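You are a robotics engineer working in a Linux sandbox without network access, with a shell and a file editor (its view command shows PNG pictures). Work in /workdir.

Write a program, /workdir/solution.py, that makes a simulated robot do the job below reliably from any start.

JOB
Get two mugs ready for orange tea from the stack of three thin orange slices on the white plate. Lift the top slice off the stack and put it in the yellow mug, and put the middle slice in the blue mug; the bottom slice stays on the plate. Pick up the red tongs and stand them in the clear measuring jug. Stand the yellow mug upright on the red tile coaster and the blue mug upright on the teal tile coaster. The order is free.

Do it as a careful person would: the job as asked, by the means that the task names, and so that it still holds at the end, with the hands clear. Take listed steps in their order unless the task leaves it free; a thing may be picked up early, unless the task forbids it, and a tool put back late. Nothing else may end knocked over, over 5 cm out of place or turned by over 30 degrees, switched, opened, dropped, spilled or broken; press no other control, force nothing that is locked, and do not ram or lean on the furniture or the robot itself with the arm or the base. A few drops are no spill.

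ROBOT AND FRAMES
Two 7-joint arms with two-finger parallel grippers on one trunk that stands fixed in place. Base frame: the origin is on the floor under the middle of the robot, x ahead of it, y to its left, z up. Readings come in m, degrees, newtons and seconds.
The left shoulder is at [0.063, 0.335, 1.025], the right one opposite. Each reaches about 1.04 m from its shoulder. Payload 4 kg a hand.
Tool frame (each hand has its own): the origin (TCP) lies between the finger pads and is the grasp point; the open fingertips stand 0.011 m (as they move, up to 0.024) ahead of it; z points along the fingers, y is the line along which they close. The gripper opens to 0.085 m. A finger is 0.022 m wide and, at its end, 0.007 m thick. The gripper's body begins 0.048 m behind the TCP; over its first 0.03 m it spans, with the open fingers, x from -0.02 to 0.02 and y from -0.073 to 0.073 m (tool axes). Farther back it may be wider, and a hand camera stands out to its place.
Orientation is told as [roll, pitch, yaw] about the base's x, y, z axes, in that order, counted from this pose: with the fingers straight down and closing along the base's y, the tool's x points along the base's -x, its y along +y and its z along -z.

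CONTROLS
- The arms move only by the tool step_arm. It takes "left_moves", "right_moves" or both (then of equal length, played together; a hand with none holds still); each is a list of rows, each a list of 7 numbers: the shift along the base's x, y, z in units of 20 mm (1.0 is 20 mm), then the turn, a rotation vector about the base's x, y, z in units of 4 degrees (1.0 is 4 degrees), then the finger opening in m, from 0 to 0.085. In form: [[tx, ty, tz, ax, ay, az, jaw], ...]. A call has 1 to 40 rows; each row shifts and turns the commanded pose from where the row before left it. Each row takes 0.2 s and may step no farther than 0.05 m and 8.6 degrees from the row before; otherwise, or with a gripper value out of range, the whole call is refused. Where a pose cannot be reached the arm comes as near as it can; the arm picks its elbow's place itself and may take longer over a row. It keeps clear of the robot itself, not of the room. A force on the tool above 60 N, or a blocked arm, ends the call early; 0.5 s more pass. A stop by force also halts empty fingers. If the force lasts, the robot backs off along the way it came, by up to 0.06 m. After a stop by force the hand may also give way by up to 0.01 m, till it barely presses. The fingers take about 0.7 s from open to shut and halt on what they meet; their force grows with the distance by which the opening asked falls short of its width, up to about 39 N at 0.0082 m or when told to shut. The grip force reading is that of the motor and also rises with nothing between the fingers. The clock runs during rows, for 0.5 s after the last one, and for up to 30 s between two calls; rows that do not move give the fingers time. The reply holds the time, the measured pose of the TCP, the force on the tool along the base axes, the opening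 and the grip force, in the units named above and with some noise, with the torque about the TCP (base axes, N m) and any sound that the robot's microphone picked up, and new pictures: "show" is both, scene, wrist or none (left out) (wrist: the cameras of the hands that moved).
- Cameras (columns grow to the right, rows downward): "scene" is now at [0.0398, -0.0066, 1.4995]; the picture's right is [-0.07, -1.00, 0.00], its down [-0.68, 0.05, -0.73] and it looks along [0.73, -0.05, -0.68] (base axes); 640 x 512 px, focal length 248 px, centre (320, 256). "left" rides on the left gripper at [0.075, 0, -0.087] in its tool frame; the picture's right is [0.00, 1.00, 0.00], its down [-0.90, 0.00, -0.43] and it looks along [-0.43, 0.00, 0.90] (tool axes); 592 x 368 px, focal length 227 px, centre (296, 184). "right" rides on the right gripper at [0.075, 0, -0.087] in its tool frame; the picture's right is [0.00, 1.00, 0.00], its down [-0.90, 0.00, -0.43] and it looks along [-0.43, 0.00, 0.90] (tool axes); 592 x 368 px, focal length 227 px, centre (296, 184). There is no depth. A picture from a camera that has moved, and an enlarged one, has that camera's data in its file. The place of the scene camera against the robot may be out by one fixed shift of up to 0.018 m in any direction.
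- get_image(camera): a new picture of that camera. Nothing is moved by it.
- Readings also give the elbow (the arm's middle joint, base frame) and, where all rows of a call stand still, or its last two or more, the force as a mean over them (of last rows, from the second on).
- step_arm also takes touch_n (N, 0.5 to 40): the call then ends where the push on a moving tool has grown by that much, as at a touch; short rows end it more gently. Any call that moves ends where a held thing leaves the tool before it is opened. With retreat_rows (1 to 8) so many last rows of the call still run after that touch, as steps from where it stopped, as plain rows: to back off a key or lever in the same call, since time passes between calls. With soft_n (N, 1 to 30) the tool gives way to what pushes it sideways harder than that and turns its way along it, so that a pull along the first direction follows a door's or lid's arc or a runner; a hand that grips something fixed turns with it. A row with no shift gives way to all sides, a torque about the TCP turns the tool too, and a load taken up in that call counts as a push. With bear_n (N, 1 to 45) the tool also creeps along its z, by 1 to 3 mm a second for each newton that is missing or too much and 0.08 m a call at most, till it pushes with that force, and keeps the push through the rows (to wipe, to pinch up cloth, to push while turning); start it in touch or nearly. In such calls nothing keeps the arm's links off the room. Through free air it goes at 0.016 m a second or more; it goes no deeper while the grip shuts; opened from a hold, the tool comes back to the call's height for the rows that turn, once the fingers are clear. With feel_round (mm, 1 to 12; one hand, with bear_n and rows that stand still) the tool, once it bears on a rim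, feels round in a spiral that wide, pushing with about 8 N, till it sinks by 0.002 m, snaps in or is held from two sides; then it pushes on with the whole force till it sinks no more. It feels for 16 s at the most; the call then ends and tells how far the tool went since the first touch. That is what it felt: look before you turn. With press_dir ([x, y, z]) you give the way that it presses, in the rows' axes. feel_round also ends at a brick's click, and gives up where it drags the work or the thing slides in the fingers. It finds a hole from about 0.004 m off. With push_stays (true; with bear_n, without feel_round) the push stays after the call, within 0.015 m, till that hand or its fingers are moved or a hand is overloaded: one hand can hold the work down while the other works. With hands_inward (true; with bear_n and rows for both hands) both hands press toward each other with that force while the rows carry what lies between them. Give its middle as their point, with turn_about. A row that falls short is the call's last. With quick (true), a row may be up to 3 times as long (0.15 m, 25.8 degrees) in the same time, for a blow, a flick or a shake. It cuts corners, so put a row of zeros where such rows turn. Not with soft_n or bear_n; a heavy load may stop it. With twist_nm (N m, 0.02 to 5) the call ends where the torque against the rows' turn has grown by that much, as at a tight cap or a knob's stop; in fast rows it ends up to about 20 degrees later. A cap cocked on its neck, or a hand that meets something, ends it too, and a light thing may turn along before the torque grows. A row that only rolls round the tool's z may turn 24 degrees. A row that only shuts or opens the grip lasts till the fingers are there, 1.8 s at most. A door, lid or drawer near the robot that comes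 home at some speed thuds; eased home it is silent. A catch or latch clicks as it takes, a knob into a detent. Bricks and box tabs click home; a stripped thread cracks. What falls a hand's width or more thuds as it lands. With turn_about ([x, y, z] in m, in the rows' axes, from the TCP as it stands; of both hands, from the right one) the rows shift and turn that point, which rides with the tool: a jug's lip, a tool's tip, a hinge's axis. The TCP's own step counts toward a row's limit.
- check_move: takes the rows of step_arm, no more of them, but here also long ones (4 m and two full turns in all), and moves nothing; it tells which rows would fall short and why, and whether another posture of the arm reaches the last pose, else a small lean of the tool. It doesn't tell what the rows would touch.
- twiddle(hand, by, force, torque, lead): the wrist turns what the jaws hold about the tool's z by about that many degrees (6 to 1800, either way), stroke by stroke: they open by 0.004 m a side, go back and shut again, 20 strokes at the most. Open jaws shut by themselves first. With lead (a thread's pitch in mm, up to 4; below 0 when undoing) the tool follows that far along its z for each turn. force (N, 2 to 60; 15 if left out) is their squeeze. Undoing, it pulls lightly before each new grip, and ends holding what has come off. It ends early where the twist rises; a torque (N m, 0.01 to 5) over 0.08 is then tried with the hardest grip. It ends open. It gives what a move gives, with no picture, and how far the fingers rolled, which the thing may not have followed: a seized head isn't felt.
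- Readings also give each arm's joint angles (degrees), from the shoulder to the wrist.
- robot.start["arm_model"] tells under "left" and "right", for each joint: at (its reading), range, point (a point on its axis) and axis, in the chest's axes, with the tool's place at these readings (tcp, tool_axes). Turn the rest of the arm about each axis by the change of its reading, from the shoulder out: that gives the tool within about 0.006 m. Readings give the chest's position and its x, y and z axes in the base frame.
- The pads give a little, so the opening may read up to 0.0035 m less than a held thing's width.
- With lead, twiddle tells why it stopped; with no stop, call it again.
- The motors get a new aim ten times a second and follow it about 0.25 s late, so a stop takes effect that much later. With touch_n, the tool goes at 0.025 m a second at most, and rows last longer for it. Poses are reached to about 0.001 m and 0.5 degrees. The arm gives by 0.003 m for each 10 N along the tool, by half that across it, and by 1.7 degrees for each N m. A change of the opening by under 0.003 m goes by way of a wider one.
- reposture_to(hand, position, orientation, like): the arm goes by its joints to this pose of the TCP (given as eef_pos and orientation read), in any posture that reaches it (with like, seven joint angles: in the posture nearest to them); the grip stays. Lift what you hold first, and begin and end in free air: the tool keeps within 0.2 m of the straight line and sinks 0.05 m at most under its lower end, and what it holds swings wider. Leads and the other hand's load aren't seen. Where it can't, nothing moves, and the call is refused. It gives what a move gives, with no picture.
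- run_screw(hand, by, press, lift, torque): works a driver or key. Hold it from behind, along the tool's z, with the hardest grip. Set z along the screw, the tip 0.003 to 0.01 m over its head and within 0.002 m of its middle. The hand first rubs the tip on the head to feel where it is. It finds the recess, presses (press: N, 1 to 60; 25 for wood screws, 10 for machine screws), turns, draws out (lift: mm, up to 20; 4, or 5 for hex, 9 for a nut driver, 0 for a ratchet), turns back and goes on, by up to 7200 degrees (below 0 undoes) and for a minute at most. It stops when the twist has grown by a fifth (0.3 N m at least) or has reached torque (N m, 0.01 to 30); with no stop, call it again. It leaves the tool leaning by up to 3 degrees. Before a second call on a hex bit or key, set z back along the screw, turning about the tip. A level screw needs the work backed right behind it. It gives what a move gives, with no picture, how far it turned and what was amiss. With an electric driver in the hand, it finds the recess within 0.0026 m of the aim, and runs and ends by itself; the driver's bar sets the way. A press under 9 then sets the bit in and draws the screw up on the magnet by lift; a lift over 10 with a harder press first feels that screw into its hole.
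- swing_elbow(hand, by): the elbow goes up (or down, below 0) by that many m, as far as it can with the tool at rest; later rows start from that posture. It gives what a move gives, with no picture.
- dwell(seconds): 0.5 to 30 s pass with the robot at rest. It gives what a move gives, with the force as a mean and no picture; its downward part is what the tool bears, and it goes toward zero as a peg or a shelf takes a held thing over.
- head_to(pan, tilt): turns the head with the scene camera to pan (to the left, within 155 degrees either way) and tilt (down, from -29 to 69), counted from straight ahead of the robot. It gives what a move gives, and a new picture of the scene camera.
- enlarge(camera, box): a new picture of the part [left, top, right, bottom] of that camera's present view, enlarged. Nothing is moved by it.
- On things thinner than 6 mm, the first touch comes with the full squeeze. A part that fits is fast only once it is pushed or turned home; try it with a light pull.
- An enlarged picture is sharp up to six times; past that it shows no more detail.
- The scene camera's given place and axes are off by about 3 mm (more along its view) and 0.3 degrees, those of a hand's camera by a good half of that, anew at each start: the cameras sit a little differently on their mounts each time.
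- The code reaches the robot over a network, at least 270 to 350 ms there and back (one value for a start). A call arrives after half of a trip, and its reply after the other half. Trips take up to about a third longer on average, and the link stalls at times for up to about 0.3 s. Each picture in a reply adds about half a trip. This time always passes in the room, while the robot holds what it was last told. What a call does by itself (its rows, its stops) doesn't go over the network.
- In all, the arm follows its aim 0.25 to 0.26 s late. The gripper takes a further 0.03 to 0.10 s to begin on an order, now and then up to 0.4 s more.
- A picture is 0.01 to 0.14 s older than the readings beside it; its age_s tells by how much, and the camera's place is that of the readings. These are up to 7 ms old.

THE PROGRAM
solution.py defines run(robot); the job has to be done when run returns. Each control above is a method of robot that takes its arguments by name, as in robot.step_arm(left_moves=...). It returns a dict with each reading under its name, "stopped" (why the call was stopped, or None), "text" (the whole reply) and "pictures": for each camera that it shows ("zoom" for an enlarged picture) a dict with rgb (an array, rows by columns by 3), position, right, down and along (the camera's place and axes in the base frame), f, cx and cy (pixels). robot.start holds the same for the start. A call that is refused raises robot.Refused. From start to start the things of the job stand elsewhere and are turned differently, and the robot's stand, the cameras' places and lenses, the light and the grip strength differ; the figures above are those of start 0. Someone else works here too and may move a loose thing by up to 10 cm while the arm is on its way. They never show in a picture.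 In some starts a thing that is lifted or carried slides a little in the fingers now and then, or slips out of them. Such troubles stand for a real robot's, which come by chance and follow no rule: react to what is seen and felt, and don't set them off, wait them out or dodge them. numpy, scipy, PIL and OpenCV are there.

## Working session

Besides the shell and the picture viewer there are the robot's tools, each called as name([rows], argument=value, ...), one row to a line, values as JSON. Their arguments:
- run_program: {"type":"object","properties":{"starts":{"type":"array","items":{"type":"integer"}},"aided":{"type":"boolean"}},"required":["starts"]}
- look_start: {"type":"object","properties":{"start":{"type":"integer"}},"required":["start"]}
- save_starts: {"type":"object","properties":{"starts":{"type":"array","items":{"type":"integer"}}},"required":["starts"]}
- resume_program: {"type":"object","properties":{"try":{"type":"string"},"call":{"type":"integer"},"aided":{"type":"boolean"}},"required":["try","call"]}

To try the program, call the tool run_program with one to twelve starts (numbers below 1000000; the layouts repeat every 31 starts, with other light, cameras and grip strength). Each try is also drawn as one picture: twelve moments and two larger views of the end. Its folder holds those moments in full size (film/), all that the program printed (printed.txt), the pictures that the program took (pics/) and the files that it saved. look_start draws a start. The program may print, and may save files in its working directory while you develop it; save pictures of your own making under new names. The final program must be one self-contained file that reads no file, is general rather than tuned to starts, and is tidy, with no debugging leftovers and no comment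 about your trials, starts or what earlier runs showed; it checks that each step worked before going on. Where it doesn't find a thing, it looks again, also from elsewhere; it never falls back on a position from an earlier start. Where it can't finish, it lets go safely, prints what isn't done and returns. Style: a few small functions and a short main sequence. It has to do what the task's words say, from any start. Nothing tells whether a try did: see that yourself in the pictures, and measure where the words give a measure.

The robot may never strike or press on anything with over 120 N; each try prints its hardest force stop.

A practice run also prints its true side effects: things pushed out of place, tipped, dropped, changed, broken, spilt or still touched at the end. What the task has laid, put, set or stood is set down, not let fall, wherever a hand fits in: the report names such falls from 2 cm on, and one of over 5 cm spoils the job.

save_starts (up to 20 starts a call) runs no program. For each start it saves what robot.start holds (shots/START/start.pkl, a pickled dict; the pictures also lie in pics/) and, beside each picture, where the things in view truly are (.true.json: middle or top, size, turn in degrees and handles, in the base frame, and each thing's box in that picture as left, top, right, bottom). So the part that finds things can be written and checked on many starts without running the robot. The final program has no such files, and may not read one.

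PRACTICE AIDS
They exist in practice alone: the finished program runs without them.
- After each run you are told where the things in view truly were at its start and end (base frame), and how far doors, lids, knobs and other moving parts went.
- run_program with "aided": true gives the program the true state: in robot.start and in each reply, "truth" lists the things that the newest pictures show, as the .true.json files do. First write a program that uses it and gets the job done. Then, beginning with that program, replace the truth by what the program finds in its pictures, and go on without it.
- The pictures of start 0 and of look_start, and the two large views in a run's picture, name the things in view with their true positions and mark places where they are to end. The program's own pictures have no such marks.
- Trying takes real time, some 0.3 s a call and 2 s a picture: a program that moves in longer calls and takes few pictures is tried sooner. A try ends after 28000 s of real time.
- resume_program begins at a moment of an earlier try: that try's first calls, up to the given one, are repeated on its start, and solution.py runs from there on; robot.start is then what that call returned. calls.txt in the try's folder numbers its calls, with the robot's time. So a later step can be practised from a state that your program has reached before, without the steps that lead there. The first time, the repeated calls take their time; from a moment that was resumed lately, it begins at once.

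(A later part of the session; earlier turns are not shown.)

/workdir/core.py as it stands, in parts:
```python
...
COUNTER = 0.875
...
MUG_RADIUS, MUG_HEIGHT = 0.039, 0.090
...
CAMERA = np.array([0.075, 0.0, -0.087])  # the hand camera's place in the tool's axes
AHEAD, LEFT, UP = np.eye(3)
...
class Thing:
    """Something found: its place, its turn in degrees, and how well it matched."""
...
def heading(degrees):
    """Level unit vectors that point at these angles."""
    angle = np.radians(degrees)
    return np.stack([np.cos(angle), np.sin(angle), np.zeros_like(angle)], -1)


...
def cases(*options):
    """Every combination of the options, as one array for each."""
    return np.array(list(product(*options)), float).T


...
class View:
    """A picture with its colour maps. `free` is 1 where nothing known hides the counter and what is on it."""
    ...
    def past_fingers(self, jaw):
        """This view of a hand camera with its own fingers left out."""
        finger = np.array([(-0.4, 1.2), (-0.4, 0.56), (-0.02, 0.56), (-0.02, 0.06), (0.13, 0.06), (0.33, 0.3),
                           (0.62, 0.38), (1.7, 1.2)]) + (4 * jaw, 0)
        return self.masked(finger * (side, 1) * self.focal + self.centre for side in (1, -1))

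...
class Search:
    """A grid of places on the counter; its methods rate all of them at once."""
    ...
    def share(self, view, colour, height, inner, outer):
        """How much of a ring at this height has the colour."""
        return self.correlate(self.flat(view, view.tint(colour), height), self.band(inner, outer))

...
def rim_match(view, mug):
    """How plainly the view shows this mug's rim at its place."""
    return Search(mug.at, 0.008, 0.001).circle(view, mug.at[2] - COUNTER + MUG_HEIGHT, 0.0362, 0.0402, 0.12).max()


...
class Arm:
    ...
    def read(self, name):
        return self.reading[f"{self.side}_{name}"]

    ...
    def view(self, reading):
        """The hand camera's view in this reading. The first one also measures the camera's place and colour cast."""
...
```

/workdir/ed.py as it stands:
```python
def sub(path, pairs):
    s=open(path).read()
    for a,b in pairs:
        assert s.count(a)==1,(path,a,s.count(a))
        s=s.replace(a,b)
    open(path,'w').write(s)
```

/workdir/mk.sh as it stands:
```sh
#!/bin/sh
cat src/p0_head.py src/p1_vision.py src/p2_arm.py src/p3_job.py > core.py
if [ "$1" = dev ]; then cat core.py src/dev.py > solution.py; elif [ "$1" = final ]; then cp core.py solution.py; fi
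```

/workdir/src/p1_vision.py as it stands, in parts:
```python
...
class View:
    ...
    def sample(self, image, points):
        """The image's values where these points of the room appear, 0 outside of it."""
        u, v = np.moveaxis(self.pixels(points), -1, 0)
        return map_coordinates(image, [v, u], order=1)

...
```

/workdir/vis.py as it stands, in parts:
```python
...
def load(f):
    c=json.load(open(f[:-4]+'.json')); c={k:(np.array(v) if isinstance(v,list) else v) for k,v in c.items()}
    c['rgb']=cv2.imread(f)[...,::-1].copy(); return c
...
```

```bash
cd /workdir && cat src/p1_vision.py; ls runs/033_start136/pics | head -80 | tr '\n' ' '
```

```text
# ---------------------------------------------------------------- pictures

class View:
    """A picture with its colour maps. `free` is 1 where nothing known hides the counter and what is on it."""

    def __init__(self, picture, shift=0.0, cast=None):
        self.eye, self.focal = np.array(picture["position"]) + shift, picture["f"]
        self.centre = np.array([picture["cx"], picture["cy"]]) - 0.5
        lens = np.c_[np.eye(3, 2) * self.focal, np.append(self.centre, 1)]
        self.matrix = lens @ np.array([picture[axis] for axis in ("right", "down", "along")])
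        self.log = np.log(cv2.GaussianBlur(picture["rgb"].astype(np.float32), (0, 0), 0.6) + 8)
        self.light = self.log.mean(2)
        self.free = np.ones_like(self.light)
        chroma = self.log[..., :2] - self.log[..., 1:]
        self.cast = self.counter_value(chroma) if cast is None else cast
        a, b = np.moveaxis(chroma - self.cast, 2, 0)
        warm, orange = ramp(b - a, 0.05, 0.2) * ramp(b, 0.1, 0.25), ramp(a - 0.1 * b, 0.065, 0.135)
        self.colour = {"red": ramp(a - 0.4 * b, 0.17, 0.38), "teal": ramp(b - a, 0.12, 0.3) * ramp(-a, 0.2, 0.35),
                       "blue": ramp(-a - b, 0.4, 0.65) * ramp(a - b, -0.2, -0.1),
                       "yellow": warm * (1 - orange), "orange": warm * orange, "warm": warm, "ruddy": a + b}

    def counter_value(self, image):
        """The image's usual value on the bare counter; colours are taken against the counter's hue."""
        patch = (0, WORK_MIDDLE, WORK_HALF - (0.1, 0.3), 0.01)
        brown = self.overhead(self.log[..., 0] - self.log[..., 2], *patch) > 0.15
        return np.median(self.overhead(image, *patch)[brown], 0)

    def pixels(self, points):
        ray = (points - self.eye) @ self.matrix.T
        return ray[..., :2] / np.maximum(ray[..., 2:], 1e-3)

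    def sample(self, image, points):
        """The image's values where these points of the room appear, 0 outside of it."""
        u, v = np.moveaxis(self.pixels(points), -1, 0)
        return map_coordinates(image, [v, u], order=1)

    def overhead(self, image, height, middle, half, step, border=cv2.BORDER_CONSTANT):
        """The image laid onto a level plane: rows run along x, columns along y."""
        corner = np.append(middle[:2] - half, COUNTER + height)
        warp = self.matrix @ np.column_stack([(0, step, 0), (step, 0, 0), corner - self.eye])
        rows, columns = np.rint(2 * np.broadcast_to(half, 2) / step).astype(int) + 1
        return cv2.warpPerspective(image, warp, (columns, rows), borderMode=border,
                                   flags=cv2.INTER_LINEAR | cv2.WARP_INVERSE_MAP)

    def masked(self, outlines):
        view = copy(self)
        view.free = self.free.copy()
        for outline in outlines:
            cv2.fillPoly(view.free, [np.rint(outline).astype(np.int32)], 0.0)
        return view

    def past_fingers(self, jaw):
        """This view of a hand camera with its own fingers left out."""
        finger = np.array([(-0.4, 1.2), (-0.4, 0.56), (-0.02, 0.56), (-0.02, 0.06), (0.13, 0.06), (0.33, 0.3),
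                           (0.62, 0.38), (1.7, 1.2)]) + (4 * jaw, 0)
        return self.masked(finger * (side, 1) * self.focal + self.centre for side in (1, -1))

    def without(self, *bodies):
        """This view with what these bodies hide left out. A body is a pose and its balls."""
        spokes = 1.4 * np.vstack([np.eye(3), -np.eye(3)])
        clouds = [carried(frame, balls)[:, None] + balls[:, 3, None, None] * spokes for frame, balls in bodies if len(balls)]
        return self.masked(cv2.convexHull(np.float32(self.pixels(cloud.reshape(-1, 3)).clip(-2000, 2000))) for cloud in clouds)

    def beside_mugs(self, feet):
        return self.without(*[(pose(foot, np.eye(3)), MUG_WALL) for foot in feet])

    def sharpened(self):
        """This view with only its thin lines and edges left, and not its patches of light."""
        view = copy(self)
        view.log = self.log - cv2.GaussianBlur(self.log, (0, 0), 1.2)
        return view

    def tint(self, colour):
        return self.colour[colour] * self.free

    def along_edges(self, lines):
        """How well each straight row of points runs along an edge of the picture, from -1 (across) to 1."""
        cosine, sine = edge_angles(self.log, 1, self.free, 0.04)
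        du, dv = np.moveaxis(self.pixels(lines[..., -1:, :]) - self.pixels(lines[..., :1, :]), -1, 0)
        twice = 2 * np.arctan2(du, dv)
        return -(self.sample(cosine, lines) * np.cos(twice) + self.sample(sine, lines) * np.sin(twice)).mean(-1)


def edge_angles(image, gain, free, faint):
    """Cosine and sine of twice the angle across the image's edges, from down to right; small where they are faint."""
    down, right = (cv2.Sobel(image, -1, *order, scale=gain / 8) for order in ((0, 1), (1, 0)))
    dd, rr, dr = (cv2.transform(square, np.ones((1, 3))) for square in (down * down, right * right, down * right))
    scale = free / (dd + rr + faint ** 2)
    return (dd - rr) * scale, 2 * dr * scale


@dataclass
class Search:
    """A grid of places on the counter; its methods rate all of them at once."""
    middle: np.ndarray
    half: np.ndarray
    step: float
    reach: float = 0.075  # how far round a place its rating looks

    def __post_init__(self):
        self.pad = int(self.reach / self.step)

    def flat(self, view, image, height, border=cv2.BORDER_CONSTANT):
        return view.overhead(image, height, self.middle, self.half + self.pad * self.step, self.step, border)

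    def cells(self, reach):
        n = int(reach / self.step) + 1
        return np.mgrid[-n:n + 1, -n:n + 1] * self.step

    def within(self, distance, limit):
        return ramp(limit - distance, -self.step, self.step)

    def band(self, inner, outer):
        """A ring-shaped weight that sums to 1."""
        radius = np.hypot(*self.cells(outer))
        weight = self.within(radius, outer) - self.within(radius, inner)
        return weight / weight.sum()

    def correlate(self, image, kernel):
        full = cv2.filter2D(np.float32(image), cv2.CV_32F, kernel, borderType=cv2.BORDER_CONSTANT)
        return full[self.pad:-self.pad, self.pad:-self.pad]

    def share(self, view, colour, height, inner, outer):
        """How much of a ring at this height has the colour."""
        return self.correlate(self.flat(view, view.tint(colour), height), self.band(inner, outer))

    def verdict(self, views, colour, height):
        """A map of this height: 1 where the views show the colour, -1 where they show another, 0 where it is hidden."""
        seen = sum(self.flat(view, view.free, height) for view in views)
        return (2 * sum(self.flat(view, view.tint(colour), height) for view in views) - seen) / seen.clip(1)

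    def circle(self, view, height, inner, outer, faint):
        """How much of a ring at this height lies on edges that run along it."""
        pixel = np.linalg.norm(view.eye - np.append(self.middle[:2], COUNTER + height)) / view.focal
        flat = self.flat(view, cv2.GaussianBlur(view.log, (0, 0), 0.4 * self.step / pixel), height, cv2.BORDER_REPLICATE)
        cosine, sine = edge_angles(flat, max(pixel / self.step, 1), self.flat(view, view.free, height), faint)
        weight, (x, y) = self.band(inner, outer), self.cells(outer)
        twice = 2 * np.arctan2(y, x)
        return (self.correlate(cosine, weight * np.cos(twice)) + self.correlate(sine, weight * np.sin(twice))).clip(0)

    def off(self, boxes, distance):
        """True at the places that are at least this far from all the boxes."""
        x, y = (m + np.arange(np.rint(2 * h / self.step) + 1) * self.step - h
                for m, h in zip(self.middle, np.broadcast_to(self.half, 2)))
        return (gaps(np.stack(np.broadcast_arrays(x[:, None], y, COUNTER), -1), boxes) >= distance).all(-1)

    def best(self, rating, turn=0.0):
        cell = np.unravel_index(np.argmax(rating), rating.shape)
        place = self.middle[:2] - self.half + np.array(cell) * self.step
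        return Thing(np.append(place, COUNTER), turn, float(rating[cell]))

    def best_turned(self, image, kernel, turns):
        """The best place and turn for a kernel that is given as a function of the turn."""
        return max((self.best(self.correlate(image, kernel(turn)), turn) for turn in turns), key=lambda t: t.match)

    def turned(self, reach, turn):
        """The cells of a kernel in the axes of a turned thing."""
        (x, y), (c, s, _) = self.cells(reach), heading(turn)
        return c * x + s * y, c * y - s * x


def search_area(near, within, step):
    return Search(WORK_MIDDLE, WORK_HALF, step) if near is None else Search(near, within, step)


def locate(rate, near, within):
    """The best place for a rating, anywhere or near a point: first coarsely, then finely."""
    coarse = search_area(near, within, 0.0025 if near is None else 0.002)
    fine = Search(coarse.best(rate(coarse)).at, 0.004, 0.0005)
    return fine.best(rate(fine))


def camera_shift(views, tools):
    """How far a hand camera sits from its given place (tool axes), told by the lit sides of the open pads."""
    y0, y1, z0, z1 = 0.0435, 0.0495, -0.0259, 0.0086
    edges = [(y, z, dy, 0) for y, dy in ((y0, 1), (y1, -1)) for z in np.linspace(z0, z1, 12)[1:-1]]
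    edges += [(y, z, 0, dz) for z, dz in ((z0, 1), (z1, -1)) for y in np.linspace(y0, y1, 7)[1:-1]]
    points = np.array([(0.011, side * y, z) for y, z, _, _ in edges for side in (1, -1)])
    inward = np.array([(0, side * dy, dz) for _, _, dy, dz in edges for side in (1, -1)]) * 0.0008
    shift = np.zeros(3)
    for step, count in ((0.001, 7), (0.00025, 5)):
        shifts = shift + step * np.array(list(product(range(-count, count + 1), repeat=3)))
        contrast = 0
        for view, tool in zip(views, tools):
            inside, outside = (view.sample(view.light, (points + s - shifts[:, None]) @ tool[:3, :3].T + tool[:3, 3])
                               for s in (inward, -inward))
            contrast += np.tanh(2 * (inside - outside)).mean(1)
        shift = shifts[np.argmax(contrast)]
    return shift


# ---------------------------------------------------------------- finding the things

def find_mug(views, colour, near, within, foot=0.0):
    """An upright mug: a round rim above a wall of its colour. Its turn is the handle's direction."""
    def rate(search):
        def in_view(view):
            rim = search.circle(view, foot + MUG_HEIGHT, 0.0362, 0.0402, 0.12)
            wall = np.max([search.share(view, colour, foot + h, 0.036, 0.040) for h in (0.05, 0.089)], 0)
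            inside = search.share(view, colour, foot + MUG_HEIGHT, 0.026, 0.033)
            return rim * ramp(wall - 0.7 * inside, 0.02, 0.25)
        return np.max([in_view(view) for view in views], 0)

    mug = locate(rate, near, within)
    mug.at = mug.at + foot * UP
    turns = np.arange(-180, 180, 4.0)
    handle = np.array([(0.050, 0.078), (0.060, 0.078), (0.069, 0.073), (0.073, 0.064),
                       (0.073, 0.052), (0.070, 0.040), (0.062, 0.032), (0.052, 0.028)])
    points = mug.at + heading(turns)[:, None] * handle[:, :1] + handle[:, 1:] * UP
    votes = sum(view.sample((view.colour[colour] - 0.12) * view.beside_mugs([mug.at]).free, points).sum(1) for view in views)
    mug.turn = turns[np.argmax(votes + np.roll(votes, 1) + np.roll(votes, -1))]
    return mug


def find_coaster(views, colour, near, within):
    """A square of this colour round a white ring. Its match is that of the part that is not hidden."""
    def fit(search, turns):
        def tile(turn):
            x, y = search.turned(1.42 * TILE_HALF, turn)
            weight = search.within(np.maximum(abs(x), abs(y)), TILE_HALF) - search.within(np.hypot(x, y), 0.027)
            return weight / weight.sum()

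        verdict = search.verdict(views, colour, TILE_HEIGHT)
        best = search.best_turned(verdict, tile, turns)
        return replace(best, match=best.match / max(search.correlate(verdict != 0, tile(best.turn)).max(), 0.25))

    rough = fit(search_area(near, within, 0.003), np.arange(0, 90, 7.5))
    return fit(Search(rough.at, 0.006, 0.001), rough.turn + np.arange(-6, 7, 2))


def find_jug(views, taken, near, within):
    """The clear jug: its faint rim above the ring of its base. Its turn is the handle's direction."""
    def rate(search):
        both = sum(search.circle(view, JUG_HEIGHT, JUG_RADIUS - 0.002, JUG_RADIUS + 0.002, 0.015)
                   * search.circle(view, 0.004, 0.039, 0.049, 0.015) for view in sharp)
        return np.sqrt(both) * search.off(taken, 0.035)

    sharp = [view.sharpened() for view in views]
    jug = locate(rate, near, within)
    handle = [((0.064, 0.010, 0.126), (0.086, 0.010, 0.126), 2), ((0.091, 0.008, 0.115), (0.089, 0.008, 0.03), 1)]
    spout = [((-0.052, 0.028, 0.145), (-0.069, 0.007, 0.145), 1), ((-0.058, 0.004, 0.145), (-0.055, 0.02, 0.145), -0.5)]
    turns = np.arange(-180, 180, 3.0)
    frames = pose(jug.at, turned(UP, turns))
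    lines = np.array([carried(frames, np.linspace(start, end, 12) * (1, side, 1))
                      for start, end, _ in handle + spout for side in (1, -1)])
    votes = np.repeat([weight for *_, weight in handle + spout], 2) @ sum(view.along_edges(lines) for view in views)
    jug.turn = turns[np.argmax(votes + np.roll(votes, 1) + np.roll(votes, -1))]
    return jug


def find_tongs(views, near, within):
    """The tongs lying open: two thin red arms that meet. Their turn points from the hinge to the tips."""
    along = np.r_[-0.112:BARE_FROM:0.004, BARE_FROM + 0.004:BARE_TO - 0.002:0.008, BARE_TO + 0.001:0.13:0.004]
    red = np.where((along < BARE_FROM) | (along > BARE_TO), 1.0, -0.5)
    marks = [(s, side * (tongs_half_gap(s) + out), weight * share) for s, weight in zip(along, red)
             for side in (1, -1) for out, share in ((0, 1), (0.017, -0.8 * (weight > 0)))]
    marks += [(s, 0, 2.0) for s in (-0.14, -0.133, -0.126)] + [(s, 0, -1.5) for s in np.arange(0.03, 0.13, 0.008)]
    marks = np.array(marks)
    weights, height = marks[:, 2] / marks[:, 2].clip(0).sum(), TONGS_AXIS
    search = search_area(near, within, 0.004)
    soft = [cv2.GaussianBlur(view.tint("red"), (0, 0), 1.0) for view in views]

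    def outline(turn):
        return marks[:, :1] * heading(turn) + marks[:, 1:2] * heading(turn + 90)

    def kernel(turn):
        cells = np.zeros((81, 81), np.float32)
        np.add.at(cells, tuple((40 + np.rint(outline(turn)[:, :2] / search.step).astype(int)).T), weights)
        return cells

    def misfit(change):
        points = rough.at + (change[0], change[1], height) + outline(rough.turn + 500 * change[2])
        return -np.max([view.sample(image, points) for view, image in zip(views, soft)], 0) @ weights

    redness = np.max([search.flat(view, image, height) for view, image in zip(views, soft)], 0)
    rough = search.best_turned(cv2.GaussianBlur(redness, (0, 0), 0.7), kernel, np.arange(-180, 180, 3.0))
    fit = minimize(misfit, np.zeros(3), method="Nelder-Mead",
                   options={"initial_simplex": 0.003 * np.eye(4, 3), "xatol": 1e-4, "fatol": 1e-3})
    return Thing(rough.at + (fit.x[0], fit.x[1], 0), rough.turn + 500 * fit.x[2], -fit.fun)


def fit_tongs(view, frame, spread):
    """From close by: how far the tongs lie off this frame along their length, and how well their red parts match
    there. Their spread is 1 when they are open, 0 when they are shut."""
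    slides = np.arange(-0.08, 0.081, 0.002)
    along = np.r_[TONGS_HINGE:-0.122:0.002, -0.11:BARE_FROM:0.002, BARE_TO:TONGS_TIP:0.002]
    half_gap = 0.004 + spread * (tongs_half_gap(along) - 0.004)
    across = np.multiply.outer((1, -1), half_gap[:, None] + np.linspace(-0.005, 0.005, 7))
    points = carried(frame, np.stack(np.broadcast_arrays(np.add.outer(slides, along)[:, None, :, None], across, 0), -1))
    past_palm = np.ones_like(view.free)
    past_palm[int(view.centre[1] + 0.62 * view.focal):] = 0
    pixels, onward = (view.pixels(points[..., 3, :] + step * frame[:3, 0]) for step in (0, 0.002))
    weights = view.sample(past_palm, points[..., 3, :]) * np.linalg.norm(onward - pixels, axis=-1).clip(max=4)
    scores = ((2 * view.sample(view.colour["red"], points).max(-1) - 1) * weights).sum((1, 2))
    best = np.argmax(scores - 160 * abs(slides))
    return abs(slides[best]), scores[best] / max(weights[best].sum(), 1)


def find_slices(views, colour, bottom, top, taken, near, within):
    """The outline of a slice or stack between these heights. Its place is the middle of its face."""
    def rate(search):
        verdict = search.verdict(views, colour, (bottom + top) / 2)
        around = search.correlate(verdict.clip(0), search.band(SLICE_RADIUS, SLICE_RADIUS + 0.01))
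        return (search.correlate(verdict, search.band(-1, SLICE_RADIUS)) - around) * search.off(taken, 0.06)

    found = locate(rate, near, within)
    return replace(found, at=found.at + top * UP)


def find_plate(views, near, within):
    search = replace(search_area(near, within, 0.003), reach=PLATE_RADIUS + 0.01)
    return search.best(np.max([search.circle(view, PLATE_HEIGHT, PLATE_RADIUS - 0.003, PLATE_RADIUS + 0.001, 0.2)
                               for view in views], 0))


def find_tray(views):
    """The tray of bottles, by its dark right wall on the lighter counter. Its place is the middle of that wall."""
    search = Search(WORK_MIDDLE + (0, 0.3), np.array([0.1, 0.4]), 0.004, TRAY_LENGTH / 2 + 0.04)
    dark = [ramp(view.counter_value(view.light) - view.light, 0.45, 0.9) for view in views]
    darkness = sum(search.flat(view, (2 * image - 1) * view.free, 0) for view, image in zip(views, dark)).clip(-1, 1)
    x, y = search.cells(TRAY_LENGTH / 2 + 0.03)
    wall = (abs(x) < TRAY_LENGTH / 2) & (y >= 0) & (y < 0.04)
    beside = (y > -0.03) & (y < 0.04) & ~wall
    return search.best(search.correlate(darkness, (wall / wall.sum() - beside / beside.sum()) / 2))


def find_stood_tongs(views, jug):
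    """The tongs standing in the jug on either end: two red arms that rise from its floor and lean on its rim."""
    along = np.r_[-0.13:BARE_FROM:0.008, BARE_TO + 0.006:TONGS_TIP:0.008]
    arms = np.array([(s, side * tongs_half_gap(s), 0) for s in along for side in (1, -1)])
    soft = [cv2.GaussianBlur(view.tint("red"), (0, 0), 1.5) for view in views]

    def redness(end, x, y, toward, lean, spin):
        frames = pose(jug.at + np.stack([x, y, JUG_FLOOR + 0 * x], -1),
                      turned(heading(toward + 90), lean) @ turned(UP, spin) @ turned(LEFT, 90 * end))
        points = carried(frames, arms - (TONGS_TIP if end > 0 else TONGS_HINGE) * AHEAD)
        seen = sum(view.sample(view.free, points) for view in views)
        return (sum(view.sample(image, points) for view, image in zip(views, soft)) / np.maximum(seen, 1)).mean(-1)

    feet = np.arange(-0.036, 0.04, 0.012)
    ways = cases(feet, feet, range(0, 360, 10), range(12, 36, 4), range(0, 180, 30))
    ways = ways[:, apart(ways[:2].T + np.tan(np.radians(ways[3, :, None])) * 0.138 * heading(ways[2])[:, :2], 0 * UP) < 0.06]
    return replace(jug, match=max(redness(end, *ways).max() for end in (1, -1)))


def disc(middle, radius):
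    """Points that fill a level circle."""
    x, y = cases(*[np.linspace(-radius, radius, 41)] * 2)
    return (middle + np.c_[x, y, 0 * x])[np.hypot(x, y) <= radius]


def warm_share(views, face):
    """How much of a slice's face at this place has its colour, as far as the views show it."""
    points = disc(face, SLICE_RADIUS - 0.003)
    warm, seen = np.sum([(view.sample(view.tint("warm"), points), view.sample(view.free, points)) for view in views], (0, 2))
    return warm / max(seen, len(points) / 2)


def rim_match(view, mug):
    """How plainly the view shows this mug's rim at its place."""
    return Search(mug.at, 0.008, 0.001).circle(view, mug.at[2] - COUNTER + MUG_HEIGHT, 0.0362, 0.0402, 0.12).max()


def ruddiness(view, mug):
    """How warm the colour on this mug's floor is, seen from above."""
    return np.median(view.sample(view.colour["ruddy"], disc(mug.at + 0.014 * UP, 0.022)))


000_left.json 000_left.png 000_right.json 000_right.png 000_scene.json 000_scene.png 005_left.json 005_left.png 005_right.json 005_right.png 006_left.json 006_left.png 006_right.json 006_right.png 007_left.json 007_left.png 007_right.json 007_right.png 015_right.json 015_right.png 018_right.json 018_right.png 033_right.json 033_right.png 037_right.json 037_right.png 041_right.json 041_right.png 048_left.json 048_left.png 048_right.json 048_right.png 049_left.json 049_left.png 049_right.json 049_right.png 050_left.json 050_left.png 050_right.json 050_right.png 057_right.json 057_right.png 060_right.json 060_right.png 074_right.json 074_right.png 077_right.json 077_right.png 081_right.json 081_right.png 087_left.json 087_left.png 087_right.json 087_right.png 089_left.json 089_left.png 089_right.json 089_right.png 090_left.json 090_left.png 090_right.json 090_right.png 096_right.json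 096_right.png 099_right.json 099_right.png 107_right.json 107_right.png 118_left.json 118_left.png 118_right.json 118_right.png 119_left.json 119_left.png 119_right.json 119_right.png 120_left.json 120_left.png 120_right.json 120_right.png 
```

```bash
cd /workdir && ls runs/033_start136/pics | tail -40 | grep png | tr '\n' ' '; cat runs/033_start136/pics/107_right.json; grep "look" runs/033_start136/log.txt | cut -c1-60 | tr '\n' ';'; python3 - <<'E'
import cv2,numpy as np,glob
a=cv2.imread('runs/033_start136/pics/107_right.png')
fs=sorted(glob.glob('runs/033_start136/pics/13*_right.png')); print(fs)
b=cv2.imread(fs[0])
cv2.imwrite('/tmp/a.png',np.hstack([a,b]))
E
```

```text
164_right.png 174_left.png 174_right.png 175_left.png 175_right.png 176_left.png 176_right.png 182_left.png 184_left.png 186_left.png 192_left.png 194_left.png 195_left.png 197_zoom.png 207_left.png 207_right.png 208_left.png 208_right.png 210_left.png 210_right.png {"position": [0.6816, 0.0575, 1.1041], "right": [0.8862, -0.4634, 0.0039], "down": [-0.435, -0.8348, -0.3373], "along": [0.1596, 0.2972, -0.9414], "f": 226.9, "cx": 296.0, "cy": 184.0, "age_s": 0.042}10 t47 r 1 look [ 0.476 -0.426  1.06 ] err [-0.4 -0.1 0.5] j;12 t53 r 1 look [ 0.476 -0.425  0.992] err [-0.4 0.3 0.2] ja;23 t79 r 1 look [0.483 0.05  1.028] err [0.4 0.3 -1.3] jaw 0;26 t86 r 1 look [0.476 0.159 0.994] err [-0.1 0.3 -0.9] jaw ;29 t92 r 1 look [0.445 0.105 1.069] err [0.8 -0.0 -1.2] jaw ;41 t134 r 1 look [ 0.461 -0.415  1.06 ] err [0.2 -1.1 0.4] j;43 t141 r 1 look [ 0.461 -0.412  0.983] err [0.1 0.4 -0.0] j;54 t167 r 1 look [ 0.668 -0.104  1.01 ] err [-0.0 0.5 -0.8] ;57 t174 r 1 look [ 0.559 -0.085  0.99 ] err [-0.1 0.7 -0.8] ;60 t180 r 1 look [ 0.507 -0.139  1.064] err [0.4 0.1 -1.3] j;72 t224 r 1 look [0.479 0.12  1.06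 ] err [-1.4 1.4 -0.3] jaw;74 t230 r 1 look [0.482 0.117 0.992] err [-0.9 0.1 -0.1] jaw;81 t246 r 1 look [0.686 0.066 0.989] err [-0.3 1.1 0.4] jaw ;97 t302 r 1 look [ 0.525 -0.078  1.06 ] err [-0.6 0.7 0.2] j;99 t308 r 1 look [ 0.529 -0.079  0.994] err [0.7 -0.3 0.7] j;106 t323 r 1 look [ 0.623 -0.092  0.986] err [1.0 0.6 1.4] j;122 t375 r 1 look [ 0.731 -0.113  1.06 ] err [-0.1 0.7 0.2] ;124 t381 r 1 look [ 0.735 -0.114  0.994] err [-0.4 0.9 0.8] ;130 t394 r 1 look [ 0.769 -0.115  0.985] err [-0.1 1.3 -0.3];146 t448 l 1 look [0.675 0.32  1.06 ] err [1.0 -1.3 -0.5] ja;148 t454 l 1 look [0.673 0.32  0.989] err [1.0 -1.1 -1.0] ja;150 t458 l 1 look [0.688 0.299 0.94 ] err [0.6 -0.9 -0.5] ja;155 t468 l 1 look [0.688 0.3   0.946] err [0.5 -1.2 -0.5] ja;157 t474 l 1 look [0.602 0.318 1.157] err [1.3 -0.7 -0.3] ja;158 t476 l 1 look [0.602 0.318 1.157] err [1.3 -0.7 -0.3] ja;['runs/033_start136/pics/136_right.png']
```

View /tmp/a.png

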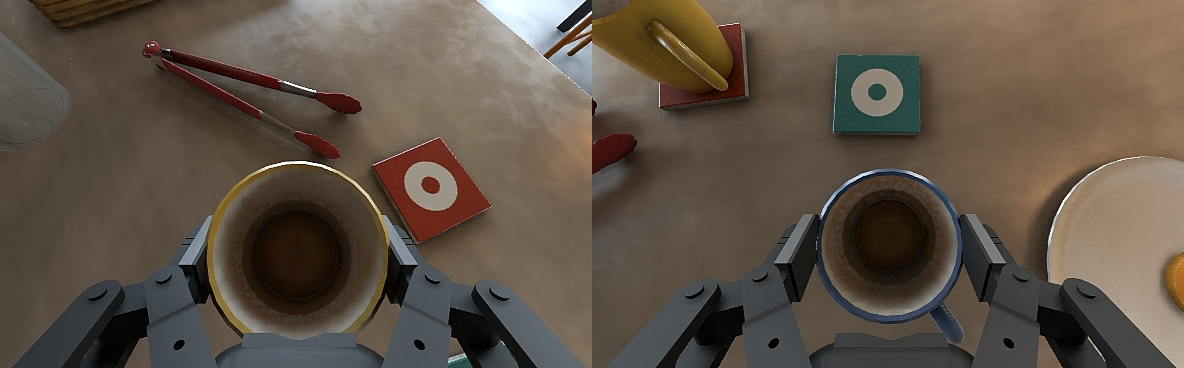

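```bash
cd /workdir && cat > sag_h.py <<'E'
import glob,re,json,sys,time,numpy as np,cv2
from core import *
CAM=np.array([[0,1,0],[-0.9026,0,-0.4305],[-0.4305,0,0.9026]])
def data():
    for p in sorted(glob.glob('runs/0[0-4]*_start*/log.txt')):
        d=p[:-8]
        if d.split('/')[1][:3] < '008': continue
        txt=open(p).read(); cams=None
        for m in re.finditer(r'ERRAND the (\w+) mug on.*?\nEND (\w+)',txt,re.S):
            z0=None; foot0=COUNTER; true=None
            for l in m.group(0).split('\n'):
                f=re.match(r' +F %s mug \[ *(\S+) +(\S+) +([\d.]+)'%m.group(1),l)
                if f and z0 is None: foot0=float(f.group(3))
                t=re.match(r' +T mug .*tilt (\S+) \[(\S+), .*tool \[(.*?)\]',l)
                if t and z0 is not None and np.linalg.norm(np.array(t.group(3).split(),float))<85: true=float(t.group(2))
                k=re.match(r'(\d+) t(\d+) ([lr]) (\d+) (look|touch|) \[(.*?)\] .*jaw (\S+) w (\S+)',l)
                if not k: continue
                tcp=np.array(k.group(6).split(),float)
                if float(k.group(7))>0: z0=None; continue
                if z0 is None: z0=tcp[2]
                if k.group(5)=='look':
                    if cams is None: cams=[(j,json.load(open(j))) for j in glob.glob(d+'/pics/*_[lr]*.json') if 'true' not in j]
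                    best=None
                    for j,c in cams:
                        R=np.array([c[a] for a in('right','down','along')]).T@CAM
                        e=np.linalg.norm(c['position']-R@CAMERA-tcp)
                        if best is None or e<best[0]: best=(e,j,c)
                    if best and best[0]<.008:
                        foot=np.append(tcp[:2],foot0+tcp[2]-z0)
                        yield d[5:],k.group(1),dict(best[2],rgb=cv2.imread(best[1][:-4]+'png')[...,::-1]),foot,None if true is None else foot[2]-true
if __name__=='__main__':
    import collections; H=collections.Counter(); sags=np.arange(-0.008,0.041,0.004); T=0;n=0; ms=[]
    for name,call,pic,foot,true in data():
        v=View(pic,cast=0.0).past_fingers(0.0)
        t=time.time(); s=[rim_match(v,Thing(foot-x*UP)) for x in sags]; T+=time.time()-t;n+=1
        b=sags[np.argmax(s)]; H[round(b*1000)]+=1; ms.append(max(s))
        if abs(b)>.005 or (true or 0)>.005 or max(s)<.3: print(name,call,'true',None if true is None else round(true*1000),'est',round(b*1000),np.round(s,2))
    print(sorted(H.items()),T/n,np.percentile(ms,[0,5,50,100]))
E
./mk.sh dev; python3 sag_h.py
```

```text
008_start10 68 true 0 est 12 [0.35 0.38 0.41 0.43 0.43 0.44 0.44 0.42 0.4  0.37 0.34 0.29 0.27]
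008_start10 89 true 1 est 20 [0.32 0.35 0.38 0.39 0.38 0.39 0.41 0.41 0.4  0.38 0.35 0.31 0.25]
008_start11 94 true 1 est 8 [0.34 0.37 0.39 0.41 0.43 0.41 0.39 0.37 0.34 0.28 0.21 0.15 0.14]
008_start11 115 true 0 est 8 [0.33 0.34 0.37 0.41 0.41 0.4  0.39 0.39 0.39 0.37 0.31 0.22 0.18]
008_start14 48 true 1 est 8 [0.34 0.36 0.39 0.42 0.42 0.4  0.39 0.37 0.32 0.22 0.11 0.07 0.05]
008_start3 89 true 7875 est -8 [0. 0. 0. 0. 0. 0. 0. 0. 0. 0. 0. 0. 0.]
008_start6 68 true 0 est 8 [0.32 0.36 0.39 0.41 0.42 0.39 0.32 0.25 0.21 0.17 0.15 0.14 0.14]
008_start6 89 true 0 est 8 [0.32 0.36 0.38 0.4  0.4  0.39 0.39 0.38 0.38 0.38 0.37 0.36 0.35]
008_start7 68 true 0 est 8 [0.34 0.37 0.39 0.4  0.41 0.4  0.39 0.38 0.36 0.34 0.3  0.24 0.17]
008_start7 89 true -1 est 8 [0.37 0.39 0.41 0.43 0.43 0.43 0.42 0.41 0.39 0.37 0.35 0.33 0.32]
008_start8 68 true 0 est 8 [0.34 0.36 0.38 0.41 0.42 0.41 0.41 0.39 0.37 0.35 0.33 0.3  0.25]
009_start0 79 true 1 est 12 [0.33 0.36 0.38 0.4  0.4  0.4  0.4  0.39 0.34 0.27 0.2  0.14 0.11]
009_start0 104 true 1 est 8 [0.31 0.33 0.37 0.39 0.39 0.38 0.38 0.36 0.34 0.32 0.3  0.28 0.27]
009_start1 104 true 0 est 8 [0.35 0.37 0.4  0.42 0.42 0.41 0.41 0.4  0.39 0.36 0.31 0.25 0.21]
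009_start11 79 true 1 est 8 [0.36 0.38 0.4  0.42 0.43 0.42 0.39 0.34 0.3  0.24 0.17 0.15 0.15]
009_start11 104 true 7 est 12 [0.25 0.29 0.35 0.37 0.38 0.39 0.38 0.39 0.39 0.38 0.37 0.35 0.33]
009_start14 108 true 0 est 8 [0.34 0.37 0.4  0.42 0.43 0.42 0.4  0.36 0.27 0.15 0.09 0.07 0.05]
009_start14 137 true 1 est 8 [0.33 0.36 0.39 0.43 0.43 0.42 0.41 0.39 0.33 0.19 0.1  0.07 0.06]
009_start14 166 true 0 est 8 [0.29 0.32 0.34 0.36 0.37 0.36 0.36 0.36 0.34 0.29 0.22 0.18 0.14]
009_start16 79 true 0 est 8 [0.34 0.36 0.4  0.42 0.42 0.42 0.42 0.4  0.36 0.27 0.18 0.14 0.12]
009_start16 104 true 0 est 16 [0.35 0.37 0.4  0.43 0.44 0.44 0.44 0.44 0.42 0.39 0.36 0.32 0.28]
009_start17 104 true 7 est 12 [0.3  0.34 0.36 0.38 0.4  0.42 0.4  0.4  0.4  0.39 0.38 0.36 0.33]
009_start18 104 true 1 est 16 [0.31 0.34 0.36 0.38 0.37 0.38 0.38 0.37 0.35 0.33 0.29 0.26 0.25]
009_start19 79 true 0 est 12 [0.37 0.41 0.43 0.42 0.42 0.43 0.42 0.41 0.38 0.34 0.28 0.25 0.24]
010_start14 79 true 1 est 8 [0.35 0.37 0.41 0.44 0.44 0.42 0.42 0.4  0.35 0.27 0.17 0.1  0.09]
010_start14 104 true 0 est 8 [0.33 0.35 0.38 0.39 0.39 0.39 0.38 0.38 0.36 0.34 0.32 0.29 0.26]
010_start34 81 true 0 est 16 [0.32 0.36 0.39 0.41 0.41 0.4  0.42 0.42 0.41 0.38 0.35 0.31 0.27]
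010_start34 106 true -1 est 12 [0.33 0.37 0.39 0.41 0.41 0.41 0.4  0.37 0.35 0.33 0.29 0.26 0.24]
010_start39 104 true 1 est 8 [0.31 0.34 0.38 0.4  0.42 0.41 0.4  0.4  0.38 0.35 0.33 0.3  0.28]
010_start41 104 true 1 est 8 [0.33 0.37 0.4  0.41 0.41 0.41 0.4  0.39 0.36 0.34 0.29 0.25 0.23]
010_start44 103 true -1 est 12 [0.34 0.38 0.39 0.4  0.4  0.4  0.39 0.36 0.33 0.31 0.29 0.27 0.26]
010_start7 79 true 1 est 12 [0.32 0.35 0.38 0.4  0.4  0.4  0.4  0.39 0.37 0.36 0.34 0.32 0.3 ]
010_start7 104 true 0 est 8 [0.32 0.34 0.36 0.39 0.39 0.39 0.38 0.37 0.35 0.35 0.35 0.35 0.35]
010_start9 104 true 0 est 12 [0.35 0.38 0.4  0.42 0.42 0.43 0.43 0.42 0.41 0.38 0.35 0.31 0.25]
018_start33 81 true 1 est 8 [0.33 0.37 0.39 0.41 0.42 0.42 0.4  0.38 0.37 0.34 0.32 0.3  0.27]
018_start33 106 true 0 est 8 [0.35 0.37 0.4  0.43 0.44 0.43 0.42 0.41 0.38 0.36 0.32 0.28 0.24]
018_start35 81 true 0 est 8 [0.32 0.35 0.37 0.41 0.42 0.37 0.3  0.24 0.18 0.14 0.11 0.1  0.1 ]
018_start37 81 true 0 est 12 [0.37 0.39 0.41 0.41 0.41 0.41 0.4  0.38 0.37 0.35 0.31 0.27 0.25]
018_start37 106 true 0 est 24 [0.33 0.36 0.38 0.37 0.37 0.37 0.37 0.38 0.38 0.38 0.36 0.35 0.33]
018_start38 81 true 1 est 8 [0.34 0.37 0.39 0.4  0.41 0.4  0.4  0.38 0.35 0.32 0.27 0.25 0.22]
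018_start40 143 true -1 est 4 [0.12 0.12 0.14 0.15 0.14 0.12 0.11 0.11 0.12 0.11 0.08 0.06 0.05]
018_start41 106 true 23 est 24 [0.25 0.27 0.29 0.31 0.32 0.34 0.37 0.4  0.43 0.43 0.42 0.4  0.4 ]
018_start42 81 true 1 est 8 [0.27 0.36 0.38 0.4  0.42 0.41 0.39 0.33 0.24 0.11 0.09 0.08 0.06]
018_start42 106 true 0 est 8 [0.33 0.36 0.38 0.4  0.41 0.39 0.39 0.37 0.3  0.22 0.15 0.14 0.12]
018_start47 149 true 0 est 20 [0.32 0.36 0.38 0.4  0.4  0.4  0.4  0.4  0.35 0.27 0.19 0.15 0.13]
018_start47 174 true 1 est 20 [0.32 0.35 0.38 0.4  0.41 0.41 0.41 0.42 0.41 0.4  0.38 0.36 0.35]
018_start48 81 true 0 est 8 [0.35 0.37 0.4  0.4  0.41 0.4  0.39 0.38 0.37 0.37 0.37 0.37 0.38]
018_start9 114 true 1 est 16 [0.36 0.37 0.39 0.4  0.4  0.39 0.4  0.39 0.38 0.36 0.34 0.3  0.27]
018_start9 139 true 1 est 12 [0.35 0.38 0.4  0.42 0.43 0.43 0.43 0.42 0.4  0.38 0.36 0.33 0.29]
030_start62 81 true 1 est 16 [0.33 0.35 0.37 0.38 0.38 0.39 0.39 0.39 0.37 0.36 0.34 0.32 0.29]
030_start65 106 true 7875 est -8 [0. 0. 0. 0. 0. 0. 0. 0. 0. 0. 0. 0. 0.]
030_start66 114 true 0 est 8 [0.33 0.36 0.38 0.42 0.43 0.41 0.35 0.29 0.23 0.16 0.13 0.1  0.1 ]
030_start66 165 true 0 est 8 [0.35 0.38 0.4  0.42 0.43 0.41 0.4  0.36 0.29 0.17 0.1  0.08 0.07]
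030_start67 81 true 0 est 12 [0.32 0.35 0.39 0.41 0.41 0.42 0.41 0.4  0.39 0.37 0.35 0.33 0.31]
030_start67 106 true 1 est 12 [0.31 0.34 0.36 0.39 0.4  0.4  0.4  0.39 0.38 0.38 0.38 0.38 0.37]
030_start69 81 true 0 est 16 [0.34 0.38 0.41 0.41 0.4  0.41 0.43 0.41 0.39 0.33 0.27 0.25 0.25]
030_start69 106 true 0 est 8 [0.32 0.35 0.39 0.41 0.42 0.41 0.4  0.38 0.36 0.33 0.32 0.3  0.28]
030_start75 140 true 0 est 16 [0.31 0.35 0.38 0.4  0.4  0.4  0.4  0.39 0.35 0.33 0.31 0.29 0.28]
030_start76 81 true 0 est 8 [0.35 0.39 0.41 0.43 0.45 0.45 0.44 0.4  0.28 0.15 0.11 0.1  0.09]
030_start76 106 true 0 est 20 [0.31 0.34 0.36 0.39 0.4  0.4  0.41 0.42 0.42 0.4  0.39 0.36 0.32]
030_start80 81 true 0 est 8 [0.35 0.38 0.41 0.44 0.44 0.43 0.42 0.41 0.38 0.35 0.33 0.3  0.27]
030_start81 81 true 0 est 16 [0.35 0.38 0.41 0.43 0.43 0.44 0.44 0.43 0.41 0.38 0.34 0.29 0.26]
033_start109 81 true 0 est 16 [0.34 0.37 0.39 0.39 0.39 0.39 0.4  0.38 0.33 0.24 0.18 0.15 0.15]
033_start109 106 true 0 est 16 [0.36 0.38 0.41 0.43 0.42 0.42 0.44 0.43 0.41 0.38 0.32 0.26 0.25]
033_start112 81 true -1 est 12 [0.36 0.39 0.43 0.44 0.43 0.44 0.43 0.39 0.34 0.29 0.25 0.24 0.24]
033_start124 81 true 0 est 16 [0.32 0.34 0.37 0.39 0.4  0.4  0.4  0.39 0.37 0.36 0.34 0.31 0.28]
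033_start124 106 true 0 est 8 [0.31 0.34 0.38 0.41 0.42 0.42 0.41 0.4  0.38 0.35 0.33 0.31 0.29]
033_start125 81 true 1 est 12 [0.36 0.39 0.41 0.42 0.42 0.42 0.41 0.39 0.36 0.35 0.32 0.3  0.28]
033_start132 108 true 0 est 8 [0.3  0.35 0.38 0.41 0.41 0.4  0.4  0.38 0.36 0.33 0.31 0.31 0.31]
033_start136 106 true 27 est 36 [0.25 0.28 0.31 0.32 0.31 0.31 0.33 0.35 0.37 0.4  0.42 0.42 0.42]
033_start136 130 true 2 est 16 [0.35 0.38 0.41 0.43 0.43 0.43 0.44 0.44 0.43 0.4  0.36 0.33 0.3 ]
033_start137 81 true -1 est 8 [0.37 0.41 0.42 0.42 0.43 0.42 0.4  0.37 0.36 0.33 0.29 0.26 0.24]
033_start138 81 true 1 est 8 [0.34 0.37 0.41 0.44 0.44 0.44 0.43 0.4  0.38 0.31 0.21 0.11 0.09]
033_start138 106 true 0 est 12 [0.33 0.36 0.38 0.39 0.4  0.41 0.4  0.39 0.37 0.35 0.33 0.31 0.27]
[(-8, 2), (-4, 1), (0, 19), (4, 50), (8, 36), (12, 16), (16, 12), (20, 4), (24, 2), (36, 1)] 0.12690170328100245 [0.         0.38721865 0.41629815 0.450216  ]
```

```bash
cd /workdir && python3 - <<'E'
s=open('sag_h.py').read()
s=s.replace("yield d[5:],k.group(1),dict(","yield m.group(1),d[5:],k.group(1),dict(")
s=s[:s.index("if __name__")]+'''
def mug_sag(view, colour, foot):
    search, sags = Search(foot, 0.012, 0.001, 0.045), np.arange(0, 0.041, 0.004)
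    rims = foot[2] - COUNTER + MUG_HEIGHT - sags
    matches = [(search.share(view, colour, rim, 0.037, 0.04) - search.share(view, colour, rim, 0.032, 0.035)).max() for rim in rims]
    return sags[np.argmax(matches)], matches
if __name__=='__main__':
    import collections; H=collections.Counter(); T=0;n=0; ms=[]
    for colour,name,call,pic,foot,true in data():
        if abs(true or 0)>1: continue
        j=json.load(open('runs/%s/pics/000_left.json'%name)); j['rgb']=cv2.imread('runs/%s/pics/000_left.png'%name)[...,::-1]
        v=View(pic,cast=View(j).cast).past_fingers(0.0)
        t=time.time(); b,s=mug_sag(v,colour,foot); T+=time.time()-t;n+=1
        H[round(b*1000)]+=1; ms.append(max(s))
        if abs(b)>.005 or (true or 0)>.005 or max(s)<.25: print(name,call,colour,'true',None if true is None else round(true*1000),'est',round(b*1000),np.round(s,2))
    print(sorted(H.items()),T/n,np.percentile(ms,[0,5,50,100]))
'''
open('sag_h.py','w').write(s)
E
python3 sag_h.py | tail -40
```

```text
008_start11 94 blue true 1 est 8 [0.31 0.39 0.39 0.34 0.29 0.27 0.26 0.24 0.22 0.12 0.09]
008_start11 115 yellow true 0 est 8 [0.32 0.4  0.43 0.39 0.34 0.31 0.3  0.29 0.28 0.26 0.24]
009_start0 79 yellow true 1 est 8 [0.3  0.35 0.35 0.32 0.29 0.27 0.26 0.24 0.23 0.23 0.22]
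009_start0 104 blue true 1 est 8 [0.25 0.27 0.27 0.26 0.25 0.23 0.22 0.22 0.21 0.21 0.2 ]
009_start11 104 yellow true 7 est 8 [0.23 0.3  0.34 0.34 0.31 0.28 0.27 0.26 0.25 0.25 0.24]
009_start14 166 yellow true 0 est 12 [0.25 0.34 0.41 0.41 0.36 0.32 0.3  0.29 0.28 0.27 0.25]
009_start17 104 blue true 7 est 12 [0.2  0.26 0.3  0.34 0.32 0.29 0.27 0.25 0.23 0.22 0.22]
009_start18 104 yellow true 1 est 8 [0.29 0.35 0.37 0.33 0.31 0.28 0.27 0.26 0.25 0.24 0.23]
009_start19 104 yellow true 0 est 0 [0.23 0.18 0.15 0.15 0.15 0.16 0.16 0.16 0.16 0.16 0.16]
010_start39 79 yellow true 1 est 0 [0.2  0.19 0.15 0.15 0.15 0.16 0.16 0.17 0.17 0.17 0.17]
010_start39 104 blue true 1 est 8 [0.26 0.3  0.31 0.3  0.28 0.27 0.25 0.24 0.23 0.23 0.22]
010_start7 79 yellow true 1 est 8 [0.3  0.36 0.36 0.31 0.29 0.27 0.26 0.26 0.25 0.24 0.24]
018_start40 143 blue true -1 est 32 [0.1  0.09 0.08 0.08 0.08 0.09 0.09 0.1  0.1  0.09 0.05]
018_start41 106 yellow true 23 est 28 [0.1  0.11 0.12 0.12 0.15 0.25 0.31 0.33 0.28 0.25 0.24]
018_start47 149 yellow true 0 est 8 [0.31 0.41 0.42 0.36 0.31 0.29 0.27 0.27 0.26 0.25 0.24]
018_start47 174 blue true 1 est 8 [0.3  0.36 0.38 0.35 0.3  0.27 0.25 0.24 0.23 0.23 0.23]
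030_start67 81 yellow true 0 est 8 [0.26 0.33 0.35 0.32 0.26 0.26 0.26 0.25 0.25 0.25 0.25]
030_start67 106 blue true 1 est 8 [0.24 0.31 0.34 0.33 0.28 0.25 0.25 0.24 0.24 0.24 0.23]
030_start76 81 blue true 0 est 8 [0.28 0.38 0.39 0.32 0.25 0.23 0.23 0.18 0.14 0.11 0.09]
030_start76 106 yellow true 0 est 8 [0.24 0.32 0.35 0.33 0.3  0.29 0.28 0.28 0.27 0.26 0.25]
030_start81 106 yellow true 1 est 4 [0.22 0.23 0.19 0.16 0.16 0.16 0.15 0.15 0.15 0.15 0.14]
033_start110 81 yellow true 1 est 8 [0.29 0.34 0.35 0.3  0.26 0.25 0.23 0.23 0.22 0.21 0.21]
033_start110 106 blue true 0 est 8 [0.29 0.33 0.34 0.31 0.28 0.26 0.25 0.24 0.23 0.23 0.22]
033_start124 106 blue true 0 est 8 [0.25 0.32 0.34 0.31 0.28 0.26 0.24 0.23 0.22 0.22 0.21]
033_start132 83 yellow true 0 est 0 [0.24 0.24 0.2  0.17 0.17 0.17 0.18 0.18 0.17 0.17 0.16]
033_start132 108 blue true 0 est 8 [0.24 0.26 0.27 0.27 0.25 0.23 0.22 0.22 0.21 0.21 0.2 ]
033_start136 106 blue true 27 est 32 [0.1  0.1  0.11 0.13 0.16 0.23 0.29 0.35 0.36 0.34 0.29]
033_start137 81 yellow true -1 est 0 [0.25 0.24 0.19 0.2  0.2  0.21 0.21 0.21 0.21 0.2  0.2 ]
[(0, 49), (4, 69), (8, 18), (12, 2), (28, 1), (32, 2)] 0.05510913564803752 [0.10094286 0.26641521 0.35398403 0.47197238]
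```

```bash
cd /workdir && python3 - <<'E'
from ed import sub
sub('src/p1_vision.py',[('''def find_coaster(views''','''def mug_sag(view, colour, foot):
    """From close by: how far a mug hangs under this place, told by the size of its coloured rim."""
    aside = np.linspace(-0.012, 0.012, 25)
    x, y, sag = cases(aside, aside, np.linspace(0, 0.04, 11))
    middles, spokes = foot + np.c_[x, y, MUG_HEIGHT - sag], heading(np.arange(0, 360, 6.0))
    rim, inside = (view.sample(view.colour[colour], middles[:, None] + radius * spokes) for radius in (0.037, 0.0325))
    return sag[np.argmax((rim - inside).mean(1))]


def find_coaster(views''')])
s=open('sag_h.py').read()
a=s.index("def mug_sag"); b=s.index("if __name__")
s=s[:a]+s[b:]
s=s.replace("b,s=mug_sag(v,colour,foot)","b=mug_sag(v,colour,foot); s=[1]")
open('sag_h.py','w').write(s)
E
./mk.sh dev; python3 sag_h.py | tail -40; awk '/ERRAND the blue mug/,/END/' runs/018_start40/log.txt | sed 's/ J \[[^]]*\]//' | cut -c1-170 | grep -A14 "^14[01] " | head -24
```

```text
009_start11 104 yellow true 7 est 4 [1]
009_start17 104 blue true 7 est 8 [1]
018_start41 106 yellow true 23 est 24 [1]
033_start136 106 blue true 27 est 28 [1]
[(0, 124), (4, 14), (8, 1), (24, 1), (28, 1)] 0.10862147554438165 [1. 1. 1. 1.]
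140 t433 l 2  [0.488 0.024 0.946] err [0.4 0.2 -0.8] jaw 0.000 w 0.0793 g 24 F [0 1 -1] 
141 t435 l 6  [0.487 0.024 0.986] err [-0.6 0.3 -0.4] jaw 0.000 w 0.0793 g 23 F [0 0 -3] 
      T orange slice [0.512, 0.026, 1.009] yaw 90.0 tilt 0 [1.005, 1.014] tool [33.6 3.3 -4.5]
      T mug [0.501, 0.018, 0.96] yaw -17.0 tilt 0 [0.915, 1.006] tool [-4.7 8.6 28.6]
  PLACE [0.8   0.097 0.953] az16 t35 xaz16 0.0s
142 t438 l 9  [0.642 0.061 0.984] err [-1.2 0.6 -1.3] jaw 0.000 w 0.0793 g 24 F [0 0 -3] 
      T orange slice [0.667, 0.063, 1.008] yaw 92.0 tilt 0 [1.004, 1.012] tool [33.5 4.0 -5.5]
      T mug [0.657, 0.055, 0.959] yaw -15.0 tilt 0 [0.914, 1.004] tool [-4.2 9.2 28.0]
143 t439 l 1 look [0.643 0.061 0.984] err [-1.0 0.6 -1.2] jaw 0.000 w 0.0793 g 24 F [-0 -0 -3] 
    F yellow mug [ 0.8566 -0.0676  0.883 ] 168 m0.16 d[2.5 1.5 0.0] 0.1s
    F yellow mug [ 0.8566 -0.0676  0.883 ] 168 m0.16 d[2.5 1.5 0.0] 0.2s
    F red coaster [ 0.858 -0.063  0.875] 43 m0.20 d[2.0 3.0 0.0] 0.0s
    F teal coaster [0.798 0.098 0.875] 36 m0.84 d[-2.0 1.0 0.0] 0.0s
    F tongs [0.7394 0.3099 0.875 ] 3 m0.84 d[-3.0 -1.4 0.0] 0.2s
  PLACE [0.798 0.098 0.953] az16 t35 xaz16 0.0s
144 t443 l 10  [0.798 0.097 0.982] err [0.0 -1.4 -2.4] jaw 0.000 w 0.0793 g 24 F [0 0 -3] 
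```

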